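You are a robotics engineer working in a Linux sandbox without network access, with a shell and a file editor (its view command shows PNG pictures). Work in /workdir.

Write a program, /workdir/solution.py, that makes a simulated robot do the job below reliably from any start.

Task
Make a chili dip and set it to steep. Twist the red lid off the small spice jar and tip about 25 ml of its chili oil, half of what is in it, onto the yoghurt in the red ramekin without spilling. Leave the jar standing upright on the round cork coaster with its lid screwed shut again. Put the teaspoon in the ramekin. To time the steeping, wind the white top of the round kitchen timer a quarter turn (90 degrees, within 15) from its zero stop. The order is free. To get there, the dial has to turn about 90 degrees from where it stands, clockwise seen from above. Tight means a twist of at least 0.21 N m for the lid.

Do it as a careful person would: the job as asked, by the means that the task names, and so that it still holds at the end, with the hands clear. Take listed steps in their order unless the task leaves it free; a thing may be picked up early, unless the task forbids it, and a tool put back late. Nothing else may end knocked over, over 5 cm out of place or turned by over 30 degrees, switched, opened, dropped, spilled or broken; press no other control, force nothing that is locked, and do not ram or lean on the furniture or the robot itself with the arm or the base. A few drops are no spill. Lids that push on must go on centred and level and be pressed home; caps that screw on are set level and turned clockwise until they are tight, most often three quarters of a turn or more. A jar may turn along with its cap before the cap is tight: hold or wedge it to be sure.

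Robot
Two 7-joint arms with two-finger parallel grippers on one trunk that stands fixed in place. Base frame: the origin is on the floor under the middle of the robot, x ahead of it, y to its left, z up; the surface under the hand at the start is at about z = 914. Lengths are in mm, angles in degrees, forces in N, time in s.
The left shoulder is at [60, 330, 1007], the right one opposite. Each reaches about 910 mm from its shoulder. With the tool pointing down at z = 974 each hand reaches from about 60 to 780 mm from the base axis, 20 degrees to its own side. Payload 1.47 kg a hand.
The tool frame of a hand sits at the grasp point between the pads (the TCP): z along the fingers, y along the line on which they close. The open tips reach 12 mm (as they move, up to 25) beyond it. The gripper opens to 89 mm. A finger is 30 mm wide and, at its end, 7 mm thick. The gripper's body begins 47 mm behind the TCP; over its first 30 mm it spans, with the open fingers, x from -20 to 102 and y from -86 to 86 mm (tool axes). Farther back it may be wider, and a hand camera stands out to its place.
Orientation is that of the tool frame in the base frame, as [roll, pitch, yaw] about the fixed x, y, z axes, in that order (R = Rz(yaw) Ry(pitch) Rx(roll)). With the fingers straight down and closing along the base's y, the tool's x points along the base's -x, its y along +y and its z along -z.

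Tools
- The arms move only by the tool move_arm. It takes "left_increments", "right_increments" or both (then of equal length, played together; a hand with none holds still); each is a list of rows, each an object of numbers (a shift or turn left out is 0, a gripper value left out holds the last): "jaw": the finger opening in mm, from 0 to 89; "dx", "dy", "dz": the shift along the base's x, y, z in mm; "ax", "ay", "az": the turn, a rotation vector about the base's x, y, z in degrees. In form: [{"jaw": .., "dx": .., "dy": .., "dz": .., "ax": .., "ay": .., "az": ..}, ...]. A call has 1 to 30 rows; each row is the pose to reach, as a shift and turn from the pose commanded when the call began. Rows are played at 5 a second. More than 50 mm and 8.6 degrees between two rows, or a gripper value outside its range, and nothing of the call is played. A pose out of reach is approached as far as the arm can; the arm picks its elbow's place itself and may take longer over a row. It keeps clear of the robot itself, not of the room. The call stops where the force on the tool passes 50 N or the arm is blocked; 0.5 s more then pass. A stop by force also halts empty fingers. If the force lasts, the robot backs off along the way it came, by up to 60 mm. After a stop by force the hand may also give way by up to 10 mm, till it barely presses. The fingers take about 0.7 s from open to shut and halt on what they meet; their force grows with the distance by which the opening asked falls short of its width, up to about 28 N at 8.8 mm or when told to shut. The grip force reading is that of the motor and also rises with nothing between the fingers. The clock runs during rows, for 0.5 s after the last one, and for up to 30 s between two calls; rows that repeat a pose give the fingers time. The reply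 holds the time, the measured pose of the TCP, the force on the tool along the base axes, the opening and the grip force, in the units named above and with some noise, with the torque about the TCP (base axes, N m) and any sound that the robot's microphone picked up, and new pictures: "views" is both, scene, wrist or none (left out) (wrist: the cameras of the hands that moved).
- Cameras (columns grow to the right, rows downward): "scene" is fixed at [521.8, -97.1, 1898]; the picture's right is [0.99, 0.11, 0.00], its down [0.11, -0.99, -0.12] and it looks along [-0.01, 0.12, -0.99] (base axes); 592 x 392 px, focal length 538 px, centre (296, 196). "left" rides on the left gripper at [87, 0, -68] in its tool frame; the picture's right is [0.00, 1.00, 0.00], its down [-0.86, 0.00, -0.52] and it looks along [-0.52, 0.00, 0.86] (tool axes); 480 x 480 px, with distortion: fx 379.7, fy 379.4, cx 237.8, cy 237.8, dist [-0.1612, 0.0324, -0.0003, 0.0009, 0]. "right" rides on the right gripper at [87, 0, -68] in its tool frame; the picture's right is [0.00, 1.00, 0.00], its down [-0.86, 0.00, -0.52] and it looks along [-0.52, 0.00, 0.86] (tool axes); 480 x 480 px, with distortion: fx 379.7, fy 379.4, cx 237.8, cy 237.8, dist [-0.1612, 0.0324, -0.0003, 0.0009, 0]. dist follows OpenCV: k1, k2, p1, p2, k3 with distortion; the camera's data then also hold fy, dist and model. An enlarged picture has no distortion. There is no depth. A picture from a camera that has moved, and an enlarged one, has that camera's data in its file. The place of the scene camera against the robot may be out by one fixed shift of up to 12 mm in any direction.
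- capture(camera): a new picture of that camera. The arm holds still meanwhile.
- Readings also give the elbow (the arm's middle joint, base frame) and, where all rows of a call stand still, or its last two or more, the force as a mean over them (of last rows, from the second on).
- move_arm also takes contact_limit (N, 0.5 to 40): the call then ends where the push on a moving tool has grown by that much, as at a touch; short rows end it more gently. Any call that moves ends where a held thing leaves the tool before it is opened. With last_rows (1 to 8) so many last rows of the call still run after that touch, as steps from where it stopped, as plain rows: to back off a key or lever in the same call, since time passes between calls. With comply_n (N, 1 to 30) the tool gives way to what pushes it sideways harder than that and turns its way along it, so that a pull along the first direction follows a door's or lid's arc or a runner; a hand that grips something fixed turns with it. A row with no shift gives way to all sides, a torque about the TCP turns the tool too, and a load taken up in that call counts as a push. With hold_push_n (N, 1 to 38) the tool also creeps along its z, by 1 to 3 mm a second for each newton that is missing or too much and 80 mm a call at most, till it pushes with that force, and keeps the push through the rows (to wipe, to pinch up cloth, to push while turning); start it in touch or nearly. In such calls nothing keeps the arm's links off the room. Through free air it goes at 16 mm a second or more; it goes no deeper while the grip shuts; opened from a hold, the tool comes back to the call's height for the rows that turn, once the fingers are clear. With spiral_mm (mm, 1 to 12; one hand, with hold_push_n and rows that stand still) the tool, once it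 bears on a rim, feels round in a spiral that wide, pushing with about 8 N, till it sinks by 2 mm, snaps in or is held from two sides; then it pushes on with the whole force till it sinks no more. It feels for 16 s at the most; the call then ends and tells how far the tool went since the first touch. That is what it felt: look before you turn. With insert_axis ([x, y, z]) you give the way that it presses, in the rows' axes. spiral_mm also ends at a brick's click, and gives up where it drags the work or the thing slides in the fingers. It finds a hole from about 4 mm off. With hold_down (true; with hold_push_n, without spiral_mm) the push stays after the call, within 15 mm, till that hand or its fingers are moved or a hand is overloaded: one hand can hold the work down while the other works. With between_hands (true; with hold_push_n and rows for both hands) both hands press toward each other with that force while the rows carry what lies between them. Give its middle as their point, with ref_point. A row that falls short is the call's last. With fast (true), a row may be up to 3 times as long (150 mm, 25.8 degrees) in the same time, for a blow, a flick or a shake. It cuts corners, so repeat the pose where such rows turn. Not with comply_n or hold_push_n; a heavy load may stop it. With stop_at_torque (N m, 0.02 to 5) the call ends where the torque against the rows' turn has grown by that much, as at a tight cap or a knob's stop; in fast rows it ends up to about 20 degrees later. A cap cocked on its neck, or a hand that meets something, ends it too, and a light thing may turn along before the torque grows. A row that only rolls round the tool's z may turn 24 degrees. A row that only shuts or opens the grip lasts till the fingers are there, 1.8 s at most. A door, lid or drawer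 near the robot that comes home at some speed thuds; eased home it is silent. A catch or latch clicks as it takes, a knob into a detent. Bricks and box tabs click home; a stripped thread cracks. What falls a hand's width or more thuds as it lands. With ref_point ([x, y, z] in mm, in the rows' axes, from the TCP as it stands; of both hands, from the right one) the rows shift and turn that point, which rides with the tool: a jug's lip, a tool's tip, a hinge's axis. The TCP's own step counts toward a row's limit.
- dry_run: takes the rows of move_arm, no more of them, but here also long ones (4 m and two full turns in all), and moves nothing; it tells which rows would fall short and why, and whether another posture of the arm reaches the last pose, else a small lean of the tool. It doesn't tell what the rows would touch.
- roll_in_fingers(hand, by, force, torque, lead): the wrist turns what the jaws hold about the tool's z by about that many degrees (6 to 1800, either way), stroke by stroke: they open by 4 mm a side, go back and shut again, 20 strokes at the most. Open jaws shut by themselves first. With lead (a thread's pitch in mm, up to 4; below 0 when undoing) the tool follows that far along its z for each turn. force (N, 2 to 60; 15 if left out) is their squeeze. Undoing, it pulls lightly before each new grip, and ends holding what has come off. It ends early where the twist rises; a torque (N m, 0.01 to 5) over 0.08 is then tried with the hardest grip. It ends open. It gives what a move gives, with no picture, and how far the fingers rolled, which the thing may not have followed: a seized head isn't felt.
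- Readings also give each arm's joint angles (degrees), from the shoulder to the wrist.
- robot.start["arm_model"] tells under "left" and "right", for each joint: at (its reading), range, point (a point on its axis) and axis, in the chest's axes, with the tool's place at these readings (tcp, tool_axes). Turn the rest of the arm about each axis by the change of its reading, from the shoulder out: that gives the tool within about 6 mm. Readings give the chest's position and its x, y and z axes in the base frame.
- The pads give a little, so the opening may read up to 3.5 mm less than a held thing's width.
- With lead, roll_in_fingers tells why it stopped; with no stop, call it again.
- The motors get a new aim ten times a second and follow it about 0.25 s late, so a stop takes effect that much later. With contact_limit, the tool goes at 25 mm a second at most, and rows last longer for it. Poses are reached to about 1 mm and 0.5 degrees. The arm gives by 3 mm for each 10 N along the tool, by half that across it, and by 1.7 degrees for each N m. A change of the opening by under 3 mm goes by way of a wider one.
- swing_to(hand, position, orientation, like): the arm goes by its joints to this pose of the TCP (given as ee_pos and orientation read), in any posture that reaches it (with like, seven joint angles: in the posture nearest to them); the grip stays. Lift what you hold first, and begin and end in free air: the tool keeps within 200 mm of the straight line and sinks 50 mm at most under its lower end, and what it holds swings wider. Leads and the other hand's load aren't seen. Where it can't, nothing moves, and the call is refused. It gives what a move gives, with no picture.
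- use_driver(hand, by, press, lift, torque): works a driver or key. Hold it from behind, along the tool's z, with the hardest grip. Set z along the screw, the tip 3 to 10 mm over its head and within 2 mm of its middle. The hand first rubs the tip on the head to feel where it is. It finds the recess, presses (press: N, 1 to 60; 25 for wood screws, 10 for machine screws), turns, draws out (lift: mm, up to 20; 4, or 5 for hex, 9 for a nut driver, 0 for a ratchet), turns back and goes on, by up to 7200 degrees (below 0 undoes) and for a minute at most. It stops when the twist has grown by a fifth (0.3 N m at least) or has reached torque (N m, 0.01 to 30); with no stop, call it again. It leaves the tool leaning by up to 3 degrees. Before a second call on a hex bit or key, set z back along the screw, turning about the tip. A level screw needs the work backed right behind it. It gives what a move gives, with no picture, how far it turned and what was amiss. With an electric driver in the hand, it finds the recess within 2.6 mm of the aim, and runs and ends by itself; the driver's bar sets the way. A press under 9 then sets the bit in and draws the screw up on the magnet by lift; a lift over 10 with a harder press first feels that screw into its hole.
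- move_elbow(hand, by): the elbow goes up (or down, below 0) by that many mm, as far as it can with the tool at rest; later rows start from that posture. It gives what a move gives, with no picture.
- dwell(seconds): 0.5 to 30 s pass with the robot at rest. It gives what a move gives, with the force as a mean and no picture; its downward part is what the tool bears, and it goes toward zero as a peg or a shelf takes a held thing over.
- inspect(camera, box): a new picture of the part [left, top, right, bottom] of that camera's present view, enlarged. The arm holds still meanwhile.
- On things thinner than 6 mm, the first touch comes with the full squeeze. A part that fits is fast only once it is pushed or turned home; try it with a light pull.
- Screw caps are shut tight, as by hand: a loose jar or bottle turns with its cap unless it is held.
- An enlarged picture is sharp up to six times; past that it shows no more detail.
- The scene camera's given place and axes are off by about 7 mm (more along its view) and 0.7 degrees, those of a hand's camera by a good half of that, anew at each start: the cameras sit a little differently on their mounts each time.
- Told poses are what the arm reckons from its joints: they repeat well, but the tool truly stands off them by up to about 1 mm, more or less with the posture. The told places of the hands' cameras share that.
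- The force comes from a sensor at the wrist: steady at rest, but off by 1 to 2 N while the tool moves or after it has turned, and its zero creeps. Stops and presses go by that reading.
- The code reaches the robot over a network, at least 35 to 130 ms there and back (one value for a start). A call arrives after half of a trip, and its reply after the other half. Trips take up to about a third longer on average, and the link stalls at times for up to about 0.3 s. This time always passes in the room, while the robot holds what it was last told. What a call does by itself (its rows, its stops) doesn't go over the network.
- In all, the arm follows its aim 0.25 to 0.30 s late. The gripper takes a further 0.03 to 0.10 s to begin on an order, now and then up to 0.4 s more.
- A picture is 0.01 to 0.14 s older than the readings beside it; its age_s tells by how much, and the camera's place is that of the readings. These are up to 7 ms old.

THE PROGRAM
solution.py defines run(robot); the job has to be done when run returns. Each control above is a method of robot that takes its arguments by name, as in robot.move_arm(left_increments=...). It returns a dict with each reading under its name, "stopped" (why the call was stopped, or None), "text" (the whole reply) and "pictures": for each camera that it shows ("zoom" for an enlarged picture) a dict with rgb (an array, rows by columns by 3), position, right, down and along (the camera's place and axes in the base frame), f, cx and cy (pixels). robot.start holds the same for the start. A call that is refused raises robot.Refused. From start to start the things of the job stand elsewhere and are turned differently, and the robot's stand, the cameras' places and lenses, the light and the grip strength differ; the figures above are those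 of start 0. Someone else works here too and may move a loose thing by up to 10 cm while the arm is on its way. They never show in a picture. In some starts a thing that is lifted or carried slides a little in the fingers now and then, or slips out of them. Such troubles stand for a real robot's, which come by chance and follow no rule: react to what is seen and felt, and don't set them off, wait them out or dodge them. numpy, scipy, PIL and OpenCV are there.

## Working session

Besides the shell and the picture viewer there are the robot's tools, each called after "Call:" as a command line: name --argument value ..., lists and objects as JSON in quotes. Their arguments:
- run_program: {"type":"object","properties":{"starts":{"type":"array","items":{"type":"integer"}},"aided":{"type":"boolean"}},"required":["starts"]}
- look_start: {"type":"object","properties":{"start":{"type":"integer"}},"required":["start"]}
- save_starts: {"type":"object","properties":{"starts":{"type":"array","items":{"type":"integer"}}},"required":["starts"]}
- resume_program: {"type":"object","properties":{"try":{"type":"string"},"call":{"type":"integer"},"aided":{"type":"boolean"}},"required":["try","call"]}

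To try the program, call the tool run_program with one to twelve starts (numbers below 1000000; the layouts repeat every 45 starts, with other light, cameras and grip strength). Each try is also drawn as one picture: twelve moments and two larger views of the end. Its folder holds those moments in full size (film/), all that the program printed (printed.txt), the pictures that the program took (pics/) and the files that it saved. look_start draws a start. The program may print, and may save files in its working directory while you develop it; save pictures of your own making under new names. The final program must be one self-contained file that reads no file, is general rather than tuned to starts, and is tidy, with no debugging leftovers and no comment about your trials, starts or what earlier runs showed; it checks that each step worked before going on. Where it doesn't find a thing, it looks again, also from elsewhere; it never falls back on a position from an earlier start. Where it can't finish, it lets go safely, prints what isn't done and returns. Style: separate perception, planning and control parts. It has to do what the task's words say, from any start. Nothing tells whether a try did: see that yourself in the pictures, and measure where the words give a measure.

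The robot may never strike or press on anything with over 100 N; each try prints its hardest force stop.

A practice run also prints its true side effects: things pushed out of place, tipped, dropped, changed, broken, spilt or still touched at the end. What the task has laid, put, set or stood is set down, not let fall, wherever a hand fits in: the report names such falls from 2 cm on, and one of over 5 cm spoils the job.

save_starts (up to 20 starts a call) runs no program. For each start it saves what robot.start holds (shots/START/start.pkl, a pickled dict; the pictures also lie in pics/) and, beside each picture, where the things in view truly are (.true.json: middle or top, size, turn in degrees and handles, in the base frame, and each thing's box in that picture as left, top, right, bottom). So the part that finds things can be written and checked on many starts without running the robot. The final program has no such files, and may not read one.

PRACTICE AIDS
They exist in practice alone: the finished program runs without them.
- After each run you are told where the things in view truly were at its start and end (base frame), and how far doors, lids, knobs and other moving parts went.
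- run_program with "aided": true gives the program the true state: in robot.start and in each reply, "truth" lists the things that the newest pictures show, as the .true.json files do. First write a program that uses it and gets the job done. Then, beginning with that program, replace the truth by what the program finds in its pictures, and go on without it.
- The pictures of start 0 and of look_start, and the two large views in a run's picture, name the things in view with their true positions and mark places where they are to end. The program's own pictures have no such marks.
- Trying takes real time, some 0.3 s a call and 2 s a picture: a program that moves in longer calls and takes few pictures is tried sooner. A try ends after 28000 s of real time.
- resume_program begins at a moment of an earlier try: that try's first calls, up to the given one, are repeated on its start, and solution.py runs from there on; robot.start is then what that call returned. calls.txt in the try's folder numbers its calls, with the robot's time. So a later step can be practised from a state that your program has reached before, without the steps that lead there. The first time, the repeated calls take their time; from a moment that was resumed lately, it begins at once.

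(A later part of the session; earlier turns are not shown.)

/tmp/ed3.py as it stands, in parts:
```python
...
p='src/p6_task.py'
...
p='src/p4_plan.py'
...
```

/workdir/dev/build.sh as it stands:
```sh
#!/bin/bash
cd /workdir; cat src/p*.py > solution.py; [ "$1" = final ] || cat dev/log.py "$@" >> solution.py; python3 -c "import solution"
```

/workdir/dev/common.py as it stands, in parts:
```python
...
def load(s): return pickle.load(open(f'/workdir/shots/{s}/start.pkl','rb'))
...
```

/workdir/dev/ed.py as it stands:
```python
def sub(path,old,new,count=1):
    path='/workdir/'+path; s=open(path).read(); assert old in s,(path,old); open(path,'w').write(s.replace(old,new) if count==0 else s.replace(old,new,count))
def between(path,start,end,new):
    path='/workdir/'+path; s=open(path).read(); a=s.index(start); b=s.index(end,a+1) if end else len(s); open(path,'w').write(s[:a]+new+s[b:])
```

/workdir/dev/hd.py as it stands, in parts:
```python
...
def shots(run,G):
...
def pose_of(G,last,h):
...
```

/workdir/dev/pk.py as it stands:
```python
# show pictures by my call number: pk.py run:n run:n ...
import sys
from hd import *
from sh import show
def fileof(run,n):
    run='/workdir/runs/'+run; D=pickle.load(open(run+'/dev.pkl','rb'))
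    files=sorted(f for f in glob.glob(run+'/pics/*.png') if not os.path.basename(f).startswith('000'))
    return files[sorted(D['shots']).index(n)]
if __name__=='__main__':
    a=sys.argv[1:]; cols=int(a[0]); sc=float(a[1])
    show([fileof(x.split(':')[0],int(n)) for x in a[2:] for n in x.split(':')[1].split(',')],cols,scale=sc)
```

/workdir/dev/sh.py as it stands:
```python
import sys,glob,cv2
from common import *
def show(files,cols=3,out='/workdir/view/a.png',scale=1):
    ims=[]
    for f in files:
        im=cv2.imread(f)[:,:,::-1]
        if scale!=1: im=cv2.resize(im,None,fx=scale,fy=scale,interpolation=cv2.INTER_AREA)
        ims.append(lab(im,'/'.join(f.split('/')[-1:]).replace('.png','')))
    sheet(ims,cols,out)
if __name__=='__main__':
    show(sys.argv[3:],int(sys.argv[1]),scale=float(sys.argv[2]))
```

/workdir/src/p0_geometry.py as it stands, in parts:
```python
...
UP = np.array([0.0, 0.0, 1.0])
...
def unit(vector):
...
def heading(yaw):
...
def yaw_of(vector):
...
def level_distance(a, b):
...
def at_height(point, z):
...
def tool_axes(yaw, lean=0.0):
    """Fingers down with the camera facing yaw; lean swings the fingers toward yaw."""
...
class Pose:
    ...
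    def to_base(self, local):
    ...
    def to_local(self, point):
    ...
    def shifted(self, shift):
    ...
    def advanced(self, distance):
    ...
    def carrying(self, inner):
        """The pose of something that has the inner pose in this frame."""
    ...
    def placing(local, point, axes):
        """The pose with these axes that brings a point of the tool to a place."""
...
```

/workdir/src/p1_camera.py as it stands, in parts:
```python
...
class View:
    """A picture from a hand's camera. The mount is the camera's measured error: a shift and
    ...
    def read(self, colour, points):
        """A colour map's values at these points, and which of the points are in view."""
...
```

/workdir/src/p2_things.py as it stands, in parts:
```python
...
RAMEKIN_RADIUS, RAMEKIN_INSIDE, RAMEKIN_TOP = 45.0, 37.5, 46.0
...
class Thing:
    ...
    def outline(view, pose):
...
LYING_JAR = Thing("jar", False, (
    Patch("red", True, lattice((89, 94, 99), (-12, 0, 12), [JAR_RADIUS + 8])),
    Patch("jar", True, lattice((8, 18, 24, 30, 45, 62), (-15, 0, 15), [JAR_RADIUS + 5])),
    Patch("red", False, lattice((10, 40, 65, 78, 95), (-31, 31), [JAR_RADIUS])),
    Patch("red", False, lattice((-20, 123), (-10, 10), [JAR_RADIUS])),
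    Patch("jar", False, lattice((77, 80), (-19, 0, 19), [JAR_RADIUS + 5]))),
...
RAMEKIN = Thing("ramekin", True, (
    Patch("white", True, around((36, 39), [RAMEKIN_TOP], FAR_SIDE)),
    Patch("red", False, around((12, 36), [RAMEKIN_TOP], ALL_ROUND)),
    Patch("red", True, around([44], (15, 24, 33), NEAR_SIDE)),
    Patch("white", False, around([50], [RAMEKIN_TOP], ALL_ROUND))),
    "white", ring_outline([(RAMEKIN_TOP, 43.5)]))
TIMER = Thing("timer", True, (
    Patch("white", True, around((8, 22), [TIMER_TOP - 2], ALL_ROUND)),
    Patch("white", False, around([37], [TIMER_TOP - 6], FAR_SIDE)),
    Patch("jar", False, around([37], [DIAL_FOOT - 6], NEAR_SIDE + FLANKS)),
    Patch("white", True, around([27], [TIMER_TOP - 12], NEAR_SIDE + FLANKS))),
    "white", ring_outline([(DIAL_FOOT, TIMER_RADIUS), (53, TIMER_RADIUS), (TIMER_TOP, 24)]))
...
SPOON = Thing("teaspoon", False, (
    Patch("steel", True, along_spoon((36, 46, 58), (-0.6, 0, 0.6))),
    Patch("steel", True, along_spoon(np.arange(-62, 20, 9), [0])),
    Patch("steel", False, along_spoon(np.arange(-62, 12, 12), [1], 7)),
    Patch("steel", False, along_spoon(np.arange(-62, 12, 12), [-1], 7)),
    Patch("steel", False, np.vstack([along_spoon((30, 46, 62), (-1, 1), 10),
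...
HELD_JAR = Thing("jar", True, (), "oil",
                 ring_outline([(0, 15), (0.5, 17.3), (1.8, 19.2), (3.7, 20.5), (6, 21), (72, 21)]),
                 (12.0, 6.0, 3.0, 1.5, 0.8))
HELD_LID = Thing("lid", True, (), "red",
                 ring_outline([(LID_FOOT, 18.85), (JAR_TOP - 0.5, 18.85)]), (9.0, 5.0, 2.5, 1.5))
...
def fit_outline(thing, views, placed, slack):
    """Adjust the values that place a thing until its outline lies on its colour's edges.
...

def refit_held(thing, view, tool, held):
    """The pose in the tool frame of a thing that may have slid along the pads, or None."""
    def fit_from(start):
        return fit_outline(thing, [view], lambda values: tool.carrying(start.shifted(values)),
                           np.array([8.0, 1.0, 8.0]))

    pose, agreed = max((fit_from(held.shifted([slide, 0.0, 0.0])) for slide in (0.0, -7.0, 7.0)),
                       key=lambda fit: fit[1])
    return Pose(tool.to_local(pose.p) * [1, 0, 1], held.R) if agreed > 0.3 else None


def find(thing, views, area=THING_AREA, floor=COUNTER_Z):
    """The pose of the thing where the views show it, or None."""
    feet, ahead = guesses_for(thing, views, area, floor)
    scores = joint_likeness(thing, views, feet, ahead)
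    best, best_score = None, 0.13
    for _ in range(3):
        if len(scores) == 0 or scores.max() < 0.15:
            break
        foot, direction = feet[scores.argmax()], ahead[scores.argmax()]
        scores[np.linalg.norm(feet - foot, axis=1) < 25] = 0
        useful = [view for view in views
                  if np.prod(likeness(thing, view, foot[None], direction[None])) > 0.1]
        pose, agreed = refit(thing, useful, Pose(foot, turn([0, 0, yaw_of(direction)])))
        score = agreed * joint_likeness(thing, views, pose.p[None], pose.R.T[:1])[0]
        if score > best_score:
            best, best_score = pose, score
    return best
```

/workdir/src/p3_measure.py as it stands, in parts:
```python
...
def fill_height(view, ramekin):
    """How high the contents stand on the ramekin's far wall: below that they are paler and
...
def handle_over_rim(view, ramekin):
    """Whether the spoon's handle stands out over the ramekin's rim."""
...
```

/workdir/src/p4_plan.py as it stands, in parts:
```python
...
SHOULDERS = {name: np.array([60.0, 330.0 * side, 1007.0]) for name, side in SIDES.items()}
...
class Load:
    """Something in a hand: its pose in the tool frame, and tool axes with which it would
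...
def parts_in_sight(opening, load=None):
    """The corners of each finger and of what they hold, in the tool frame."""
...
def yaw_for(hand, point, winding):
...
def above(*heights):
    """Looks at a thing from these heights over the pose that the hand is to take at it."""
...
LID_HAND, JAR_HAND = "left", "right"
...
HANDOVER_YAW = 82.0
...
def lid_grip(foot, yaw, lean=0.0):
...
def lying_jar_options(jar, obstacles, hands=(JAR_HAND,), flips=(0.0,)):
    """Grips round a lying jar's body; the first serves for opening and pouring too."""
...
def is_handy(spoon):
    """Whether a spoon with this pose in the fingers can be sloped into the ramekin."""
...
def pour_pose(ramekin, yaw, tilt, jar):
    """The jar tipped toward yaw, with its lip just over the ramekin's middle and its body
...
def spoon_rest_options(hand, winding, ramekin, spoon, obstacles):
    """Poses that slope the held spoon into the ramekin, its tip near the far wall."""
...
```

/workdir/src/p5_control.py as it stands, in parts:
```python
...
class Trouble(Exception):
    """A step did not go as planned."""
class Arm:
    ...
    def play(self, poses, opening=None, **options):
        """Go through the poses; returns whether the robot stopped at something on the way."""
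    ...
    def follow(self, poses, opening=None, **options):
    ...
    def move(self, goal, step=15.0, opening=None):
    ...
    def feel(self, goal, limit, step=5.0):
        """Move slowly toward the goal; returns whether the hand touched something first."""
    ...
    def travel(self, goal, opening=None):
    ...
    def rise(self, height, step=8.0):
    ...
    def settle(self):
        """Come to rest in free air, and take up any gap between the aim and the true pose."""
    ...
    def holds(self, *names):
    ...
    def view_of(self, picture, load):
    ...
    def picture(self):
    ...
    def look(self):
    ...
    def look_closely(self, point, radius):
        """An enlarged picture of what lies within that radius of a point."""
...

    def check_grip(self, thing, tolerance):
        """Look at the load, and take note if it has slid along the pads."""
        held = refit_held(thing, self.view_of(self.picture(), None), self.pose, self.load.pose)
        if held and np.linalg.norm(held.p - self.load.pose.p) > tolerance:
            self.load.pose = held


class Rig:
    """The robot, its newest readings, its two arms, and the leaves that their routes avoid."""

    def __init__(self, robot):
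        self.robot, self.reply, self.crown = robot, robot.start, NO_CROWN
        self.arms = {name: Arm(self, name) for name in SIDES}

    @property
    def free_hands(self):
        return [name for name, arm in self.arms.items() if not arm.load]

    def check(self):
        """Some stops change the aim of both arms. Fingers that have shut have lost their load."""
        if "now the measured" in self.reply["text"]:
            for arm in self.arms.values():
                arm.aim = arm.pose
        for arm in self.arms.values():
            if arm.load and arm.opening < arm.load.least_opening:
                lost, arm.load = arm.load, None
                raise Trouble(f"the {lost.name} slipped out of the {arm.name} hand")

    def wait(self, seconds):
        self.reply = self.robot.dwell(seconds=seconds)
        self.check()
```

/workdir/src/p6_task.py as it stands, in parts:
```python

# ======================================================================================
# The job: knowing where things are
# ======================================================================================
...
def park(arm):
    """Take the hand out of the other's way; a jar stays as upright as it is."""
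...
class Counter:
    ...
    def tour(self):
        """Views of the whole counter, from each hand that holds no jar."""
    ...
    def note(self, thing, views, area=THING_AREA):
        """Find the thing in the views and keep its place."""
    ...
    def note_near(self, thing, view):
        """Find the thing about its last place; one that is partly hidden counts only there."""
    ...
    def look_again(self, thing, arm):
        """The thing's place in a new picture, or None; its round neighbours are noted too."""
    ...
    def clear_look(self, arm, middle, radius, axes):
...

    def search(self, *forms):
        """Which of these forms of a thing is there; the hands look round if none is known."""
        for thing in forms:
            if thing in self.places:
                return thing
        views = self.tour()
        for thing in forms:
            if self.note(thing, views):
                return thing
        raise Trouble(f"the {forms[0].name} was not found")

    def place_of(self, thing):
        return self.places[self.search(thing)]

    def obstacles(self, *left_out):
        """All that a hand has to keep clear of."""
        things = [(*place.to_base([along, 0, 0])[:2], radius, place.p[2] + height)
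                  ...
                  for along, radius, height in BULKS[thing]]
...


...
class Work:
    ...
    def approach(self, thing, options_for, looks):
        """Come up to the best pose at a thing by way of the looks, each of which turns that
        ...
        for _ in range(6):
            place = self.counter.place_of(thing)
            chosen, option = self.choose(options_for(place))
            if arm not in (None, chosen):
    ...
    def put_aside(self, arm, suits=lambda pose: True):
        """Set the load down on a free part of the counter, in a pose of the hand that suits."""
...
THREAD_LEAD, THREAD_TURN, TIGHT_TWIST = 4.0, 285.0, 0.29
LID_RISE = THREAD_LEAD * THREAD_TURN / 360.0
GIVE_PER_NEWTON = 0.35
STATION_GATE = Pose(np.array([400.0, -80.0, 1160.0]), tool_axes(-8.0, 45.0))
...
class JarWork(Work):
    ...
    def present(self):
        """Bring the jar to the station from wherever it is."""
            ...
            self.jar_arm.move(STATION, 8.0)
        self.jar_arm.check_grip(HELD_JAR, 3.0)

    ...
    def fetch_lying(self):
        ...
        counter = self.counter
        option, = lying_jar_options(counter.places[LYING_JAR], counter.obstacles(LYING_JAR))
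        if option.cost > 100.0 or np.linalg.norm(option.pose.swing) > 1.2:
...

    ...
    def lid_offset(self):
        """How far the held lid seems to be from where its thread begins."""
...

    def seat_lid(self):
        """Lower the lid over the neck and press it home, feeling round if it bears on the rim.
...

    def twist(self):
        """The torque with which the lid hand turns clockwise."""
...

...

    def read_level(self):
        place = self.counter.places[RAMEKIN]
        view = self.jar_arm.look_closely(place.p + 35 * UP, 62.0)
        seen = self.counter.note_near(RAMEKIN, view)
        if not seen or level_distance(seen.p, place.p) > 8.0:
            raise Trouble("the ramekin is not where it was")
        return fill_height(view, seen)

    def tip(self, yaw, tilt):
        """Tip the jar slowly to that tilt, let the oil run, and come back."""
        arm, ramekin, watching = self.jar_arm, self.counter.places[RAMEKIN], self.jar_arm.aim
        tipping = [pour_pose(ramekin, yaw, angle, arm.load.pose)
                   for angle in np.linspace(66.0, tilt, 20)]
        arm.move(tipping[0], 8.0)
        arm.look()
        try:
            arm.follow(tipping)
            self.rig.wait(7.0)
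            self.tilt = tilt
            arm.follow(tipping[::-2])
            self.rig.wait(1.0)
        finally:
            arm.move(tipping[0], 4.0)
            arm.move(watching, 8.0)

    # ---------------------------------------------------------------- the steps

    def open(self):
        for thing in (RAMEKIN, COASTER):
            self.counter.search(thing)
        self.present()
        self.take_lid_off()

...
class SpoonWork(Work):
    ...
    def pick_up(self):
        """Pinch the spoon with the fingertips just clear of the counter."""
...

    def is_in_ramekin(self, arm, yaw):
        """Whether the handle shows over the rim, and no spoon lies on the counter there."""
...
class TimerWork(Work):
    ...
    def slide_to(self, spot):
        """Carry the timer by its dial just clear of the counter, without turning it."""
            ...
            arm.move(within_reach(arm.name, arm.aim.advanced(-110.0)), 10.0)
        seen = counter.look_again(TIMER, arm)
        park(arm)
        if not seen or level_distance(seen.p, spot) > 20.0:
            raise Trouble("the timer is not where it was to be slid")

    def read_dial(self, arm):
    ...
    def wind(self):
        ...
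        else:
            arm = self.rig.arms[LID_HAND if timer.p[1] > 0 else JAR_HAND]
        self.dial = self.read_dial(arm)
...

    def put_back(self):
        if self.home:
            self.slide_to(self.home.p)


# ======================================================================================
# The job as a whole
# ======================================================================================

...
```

```bash
cd /workdir/dev && python3 pk.py 4 0.8 023_start24:85,91,99,103 023_start37:81,87,95,99 2>&1 | tail -3; grep -n "capture right" ../runs/023_start37/log.txt | sed -n 7,14p
```

```text
74:   61 capture right t126
100:   81 capture right t166
110:   83 capture right t167
121:   87 capture right t172
130:   95 capture right t193
141:   99 capture right t198
150:   107 capture right t219
163:   112 capture right t230
```

View /workdir/view/a.png

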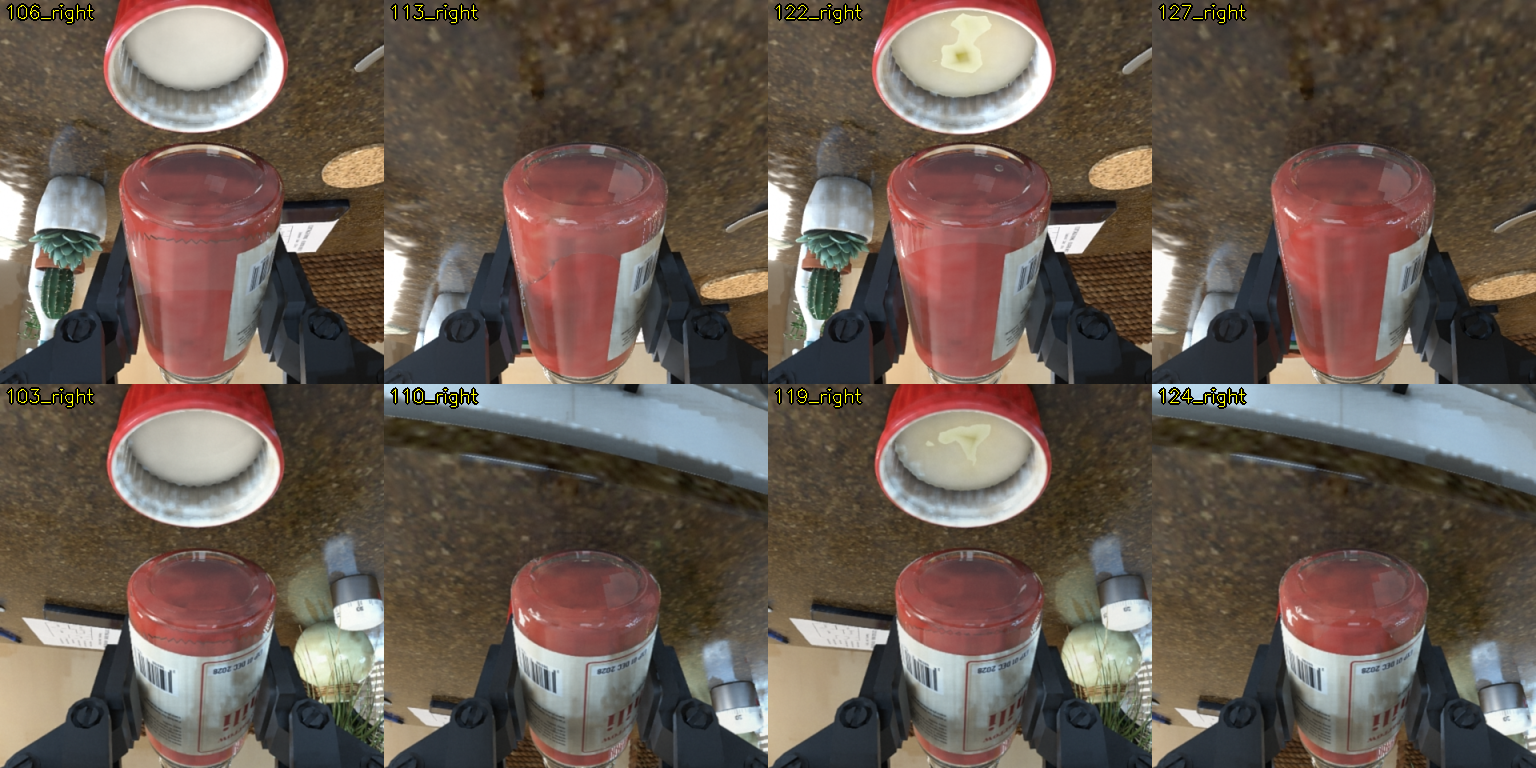

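```bash
cd /workdir && cp -r src src_old023 && cd dev && cat > e24.py <<'EOF'
from ed import *
between('src/p2_things.py','def refit_held(','def find(thing','''def refit_held(thing, view, tool, held):
    """The pose in the tool frame of a thing that may have slid along the pads, or None. The
    slide along the line of sight shows poorly and counts by half."""
    def fit_from(start):
        return fit_outline(thing, [view], lambda values: tool.carrying(start.shifted(values)),
                           np.array([8.0, 1.0, 8.0]))

    pose, agreed = max((fit_from(held.shifted([slide, 0.0, 0.0])) for slide in (0.0, -7.0, 7.0)),
                       key=lambda fit: fit[1])
    sight = unit(pose.to_base(thing.outline(view, pose).mean(0)) - view.position) @ tool.R
    slide = (tool.to_local(pose.p) - held.p) * [1, 0, 1]
    return held.shifted(slide - 0.5 * (slide @ sight) * sight) if agreed > 0.3 else None


''')
between('src/p5_control.py','    def check_grip(','class Rig','''    def check_grip(self, thing):
        """Look at the load, and take note if it has slid along the pads."""
        held = refit_held(thing, self.view_of(self.picture(), None), self.pose, self.load.pose)
        if held and np.linalg.norm(held.p - self.load.pose.p) > 2.5:
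            self.load.pose = held


''')
P='src/p6_task.py'
sub(P,'check_grip(HELD_JAR, 3.0)','check_grip(HELD_JAR)')
between(P,'    def seat_lid(self):','    def twist(self):','''    def press_lid(self, yaw):
        """Lower the lid toward the neck and press on it; returns the side on which it bears."""
        arm = self.lid_arm
        seat = Pose.placing(arm.load.pose.p, self.foot + LID_RISE * UP, tool_axes(yaw))
        arm.move(seat.shifted(22 * UP))
        arm.settle()
        unloaded = arm.torque
        arm.feel(seat, 4.0, 1.5)
        arm.play([arm.aim] * 12, hold_push_n=6.0)
        return heading(yaw_of(np.cross(UP, arm.torque - unloaded)))

    def seat_lid(self):
        """Put the lid over the neck. While it bears on the rim, try farther to that side."""
        arm, yaw, rim = self.lid_arm, HANDOVER_YAW - 90.0 + THREAD_TURN, LID_ON_RIM
        arm.travel(lid_grip(self.foot + 100 * UP, yaw))
        arm.check_grip(HELD_LID)
        for shift in (3.0, 2.5, 2.5, 2.0, 2.0, 1.5):
            bearing, offset = self.press_lid(yaw), self.lid_offset()
            if offset[2] < rim - LID_ON_RIM / 2:
                self.felt_offset += offset / 2
                self.lid_on, self.jar_arm.load.name, arm.load = True, "jar", None
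                return
            rim = max(rim, offset[2])
            arm.rise(12.0)
            self.felt_offset += shift * bearing
        raise Trouble("the lid did not go over the jar's neck")

''')
sub(P,'LID_RISE = THREAD_LEAD * THREAD_TURN / 360.0\n','LID_RISE, LID_ON_RIM = THREAD_LEAD * THREAD_TURN / 360.0, 9.5\n')
between(P,'    def read_level(self):','    # ---------------------------------------------------------------- the steps','''    def read_level(self):
        place = self.counter.places[RAMEKIN]
        view = self.jar_arm.look_closely(place.p + 35 * UP, 62.0)
        seen = self.counter.note_near(RAMEKIN, view)
        if not seen or level_distance(seen.p, place.p) > 8.0:
            raise Trouble("the ramekin is not where it was")
        return fill_height(view, seen)

    def tip(self, yaw, tilt):
        """Tip the jar slowly to that tilt, let the oil run, and come back. The ramekin is
        hidden behind the jar meanwhile, unless it has been moved."""
        arm, ramekin, watching = self.jar_arm, self.counter.places[RAMEKIN], self.jar_arm.aim
        tipping = [pour_pose(ramekin, yaw, angle, arm.load.pose)
                   for angle in np.linspace(66.0, tilt, 20)]
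        arm.move(tipping[0], 8.0)
        try:
            seen = self.counter.note(RAMEKIN, [arm.look()])
            if seen and level_distance(seen.p, ramekin.p) > 12.0:
                raise Trouble("the ramekin is not under the jar")
            arm.follow(tipping)
            self.rig.wait(7.0)
            self.tilt = tilt
            arm.follow(tipping[::-2])
            self.rig.wait(1.0)
        finally:
            arm.move(tipping[0], 4.0)
            arm.move(watching, 8.0)

''')
between(P,'    def is_in_ramekin(','# ======================================================================================\n# The job: the timer','''    def is_in_ramekin(self, arm):
        """Whether the handle shows over the rim, and no spoon lies on the counter there."""
        counter = self.counter
        for winding in (80.0, 120.0, 45.0):
            middle = counter.place_of(RAMEKIN).p + RAMEKIN_TOP * UP
            axes = tool_axes(yaw_for(arm.name, middle, winding))
            arm.travel(counter.clear_look(arm, middle, 100.0, axes), 89.0)
            view = arm.look()
            ramekin = counter.note_near(RAMEKIN, view) or counter.places[RAMEKIN]
            if counter.note(SPOON, [view]):
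                return False
            if handle_over_rim(view, ramekin):
                return True
        return False

    def lower_into_ramekin(self, arm):
        counter = self.counter
        _, goal = self.approach(
            RAMEKIN,
            lambda ramekin: spoon_rest_options(arm.name, arm.winding, ramekin, arm.load,
                                               counter.obstacles(RAMEKIN)),
            [lambda ramekin, pose: counter.clear_look(arm, ramekin.p + 40 * UP, 55.0,
                                                      tool_axes(pose.yaw))] + above(50))
        arm.feel(goal.shifted(-5 * UP), 1.5, 2.0)
        arm.open(20.0)
        arm.move(arm.aim.advanced(-35.0), 8.0)
        arm.open(89.0)

    def put_in_ramekin(self):
        """A spoon that has left the hand is looked for in the ramekin first."""
        if self.arm is None or SPOON in self.counter.places or self.missed:
            self.pick_up()
        if self.arm.load and not is_handy(self.arm.load.pose):
            self.put_aside(self.arm)
            self.pick_up()
        if self.arm.load:
            self.lower_into_ramekin(self.arm)
        self.missed = not self.is_in_ramekin(self.arm)
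        park(self.arm)
        if self.missed:
            raise Trouble("the teaspoon is not in the ramekin")


''')
EOF
python3 e24.py; grep -n "def pick_up" -B6 -A20 ../src/p6_task.py | head -50
```

```text
524-
525-class SpoonWork(Work):
526-    def __init__(self, rig, counter):
527-        super().__init__(rig, counter)
528-        self.cornered = False
529-
530:    def pick_up(self):
531-        """Pinch the spoon with the fingertips just clear of the counter."""
532-        counter = self.counter
533-        arm, grip = self.approach(
534-            SPOON,
535-            lambda spoon: spoon_options(spoon, counter.obstacles(SPOON), self.rig.free_hands,
536-                                        self.cornered),
537-            above(130, 40))
538-        width = spoon_width(counter.places[SPOON].to_local(grip.p)[0])
539-        touched = arm.feel(grip.shifted(12 * UP), 4.0) or arm.feel(grip.shifted(-5 * UP), 3.0, 1.0)
540-        self.cornered = touched and arm.aim.p[2] > grip.p[2] + 5.0
541-        if self.cornered or not touched:
542-            raise Trouble("the fingertips did not find the counter beside the teaspoon")
543-        arm.move(arm.aim.shifted((0.6 + fingertip(width) - fingertip(arm.opening)) * UP))
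544-        arm.shut_on("teaspoon", width, 6.0)
545-        arm.hold("teaspoon", counter.places.pop(SPOON))
546-        return arm
547-
548-    def is_in_ramekin(self, arm):
549-        """Whether the handle shows over the rim, and no spoon lies on the counter there."""
550-        counter = self.counter
```

```bash
cd /workdir/dev && cat > e25.py <<'EOF'
from ed import *
P='src/p6_task.py'
between(P,'    def search(self, *forms):','    def obstacles(self','''    def search(self, *forms):
        """Which of these forms of a thing is there; the hands look round if none is known."""
        known = [thing for thing in forms if thing in self.places]
        if known:
            return known[0]
        views = self.tour()
        return next((thing for thing in forms if self.note(thing, views)), None)

    def place_of(self, thing):
        if not self.search(thing):
            raise Trouble(f"the {thing.name} was not found")
        return self.places[thing]

''')
sub(P,'option, = lying_jar_options(counter.places[LYING_JAR], counter.obstacles(LYING_JAR))','option, = lying_jar_options(counter.place_of(LYING_JAR), counter.obstacles(LYING_JAR))')
sub(P,'''            self.counter.search(thing)
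        self.present()''','''            self.counter.place_of(thing)
        self.present()''')
between(P,'    def is_in_ramekin(','    def lower_into_ramekin(','''    def is_in_ramekin(self, arm):
        """Whether the handle shows over the rim, and no spoon lies on the counter there."""
        counter = self.counter
        for winding in (80.0, 120.0, 45.0):
            middle = counter.place_of(RAMEKIN).p + RAMEKIN_TOP * UP
            axes = tool_axes(yaw_for(arm.name, middle, winding))
            arm.travel(counter.clear_look(arm, middle, 100.0, axes), 89.0)
            view = arm.look()
            ramekin = counter.note_near(RAMEKIN, view) or counter.places[RAMEKIN]
            if counter.note(SPOON, [view]):
                return False
            if handle_over_rim(view, ramekin):
                return True
        return False

''')
between(P,'    def put_in_ramekin(self):','# ======================================================================================\n# The job: the timer','''    def put_in_ramekin(self):
        """A spoon that is neither in a hand nor on the counter is looked for in the ramekin."""
        holders = [arm for arm in self.rig.arms.values() if arm.holds("teaspoon")]
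        if holders or self.counter.search(SPOON):
            arm = holders[0] if holders else self.pick_up()
            if not is_handy(arm.load.pose):
                self.put_aside(arm)
                arm = self.pick_up()
            self.lower_into_ramekin(arm)
        else:
            arm = self.rig.free_arm_near(self.counter.place_of(RAMEKIN).p)
        done = self.is_in_ramekin(arm)
        park(arm)
        if not done:
            raise Trouble("the teaspoon is not in the ramekin")


''')
sub(P,'''arm = self.rig.arms[LID_HAND if timer.p[1] > 0 else JAR_HAND]''','''arm = self.rig.free_arm_near(timer.p)''')
sub('src/p5_control.py','''    def check(self):
        """Some stops''','''    def free_arm_near(self, point):
        return self.arms[min(self.free_hands,
                             key=lambda hand: level_distance(point, SHOULDERS[hand]))]

    def check(self):
        """Some stops''')
sub(P,'''        seen = counter.look_again(TIMER, arm)
        park(arm)
        if not seen or level_distance(seen.p, spot) > 20.0:
            raise Trouble("the timer is not where it was to be slid")
''','''        seen = counter.look_again(TIMER, arm)
        park(arm)
        if not seen or level_distance(seen.p, spot) > 18.0:
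            raise Trouble("the timer is not where it was to be slid")
''')
between(P,'    def put_back(self):','# ======================================================================================\n# The job as a whole','''    def put_back(self):
        """It stops a little short of its old place, to which the tips of the leaves hang down."""
        if self.home:
            away = unit(at_height(self.home.p - self.rig.crown.middle, 0.0))
            self.slide_to(self.home.p + 27.0 * away)


''')
EOF
python3 e25.py; cd ..; dev/build.sh; cat dev/hd.py | head -40
```

```text
# in-hand data: (run, n, view, truth dict, last readings)
from common import *
import re
def shots(run,G):
    D=pickle.load(open(run+'/dev.pkl','rb'))
    files=sorted(f for f in glob.glob(run+'/pics/*.png') if not os.path.basename(f).startswith('000'))
    out=[]
    for f,(n,s) in zip(files,sorted(D['shots'].items())):
        if s is None: continue
        m,t=D['optics'][s['camera']]
        v=G['View'](lp(f),s['camera'],m,t); v.file=f
        out.append((n,v,{t['name']:t for t in s['truth']},s['last'],s))
    return out
def pose_of(G,last,h):
    from scipy.spatial.transform import Rotation
    return G['Pose'](np.array(last[h+'_ee_pos']),Rotation.from_euler('xyz',last[h+'_orientation'],degrees=True).as_matrix())
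```

```bash
cd /workdir/dev && cat common.py | head -30; cat > t25.py <<'EOF'
from hd import *
G={}; exec(''.join(open(f).read() for f in sorted(glob.glob('/workdir/src/p*.py'))),G); globals().update({k:v for k,v in G.items() if not k.startswith('__')})
for run,ns in {'023_start24':(91,103),'023_start32':(87,99),'023_start37':(87,99),'023_start39':(91,103)}.items():
    for n,v,T,last,s in shots('/workdir/runs/'+run,G):
        if n in ns:
            P=pose_of(G,last,'right'); nm,p,R=s['loads']['right']; L=Load(nm,Pose(p,R),None)
            w=View(v.picture,'right',None,v.tint,[P.to_base(x) for x in parts_in_sight(last['right_gripper_width'],L)]); w.position,w.axes=v.position,v.axes
            r=find(RAMEKIN,[w]); print(run,n,r and r.p)
EOF
python3 t25.py
```

```text
import pickle, json, glob, os, numpy as np, cv2
def starts(): return sorted(int(os.path.basename(p)) for p in glob.glob('/workdir/shots/*') if os.path.exists(p+'/start.pkl'))
def load(s): return pickle.load(open(f'/workdir/shots/{s}/start.pkl','rb'))
def truth(s):
    T={}
    for c in ['scene','left','right']:
        for t in json.load(open(f'/workdir/shots/{s}/pics/000_{c}.true.json'))['things']:
            T.setdefault(t['name'],t)
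    return T
def sheet(ims,cols,path):
    h=max(i.shape[0] for i in ims); w=max(i.shape[1] for i in ims)
    rows=(len(ims)+cols-1)//cols
    o=np.zeros((rows*h,cols*w,3),np.uint8)
    for k,i in enumerate(ims):
        if i.ndim==2: i=np.dstack([i]*3)
        o[k//cols*h:k//cols*h+i.shape[0],k%cols*w:k%cols*w+i.shape[1]]=i
    cv2.imwrite(path,o[:,:,::-1])
def lab(im,t):
    im=np.ascontiguousarray(im).copy(); cv2.putText(im,str(t),(4,18),0,0.6,(0,0,0),3);cv2.putText(im,str(t),(4,18),0,0.6,(255,255,0),1); return im
def lp(path):
    path=path.replace('.png','')
    p=json.load(open(path+'.json'))
    for k in ['position','right','down','along','dist']:
        if k in p: p[k]=np.array(p[k],float)
    p['rgb']=np.ascontiguousarray(cv2.imread(path+'.png')[:,:,::-1]); return p
def src(*names):
    g={}
    for n in names:
        for f in sorted(glob.glob(f'/workdir/src/{n}*.py')): exec(compile(open(f).read(),f,'exec'),g)
    return g
023_start24 91 None
023_start24 103 None
023_start32 87 None
023_start32 99 None
023_start37 87 None
023_start37 99 None
023_start39 91 None
023_start39 103 None
```

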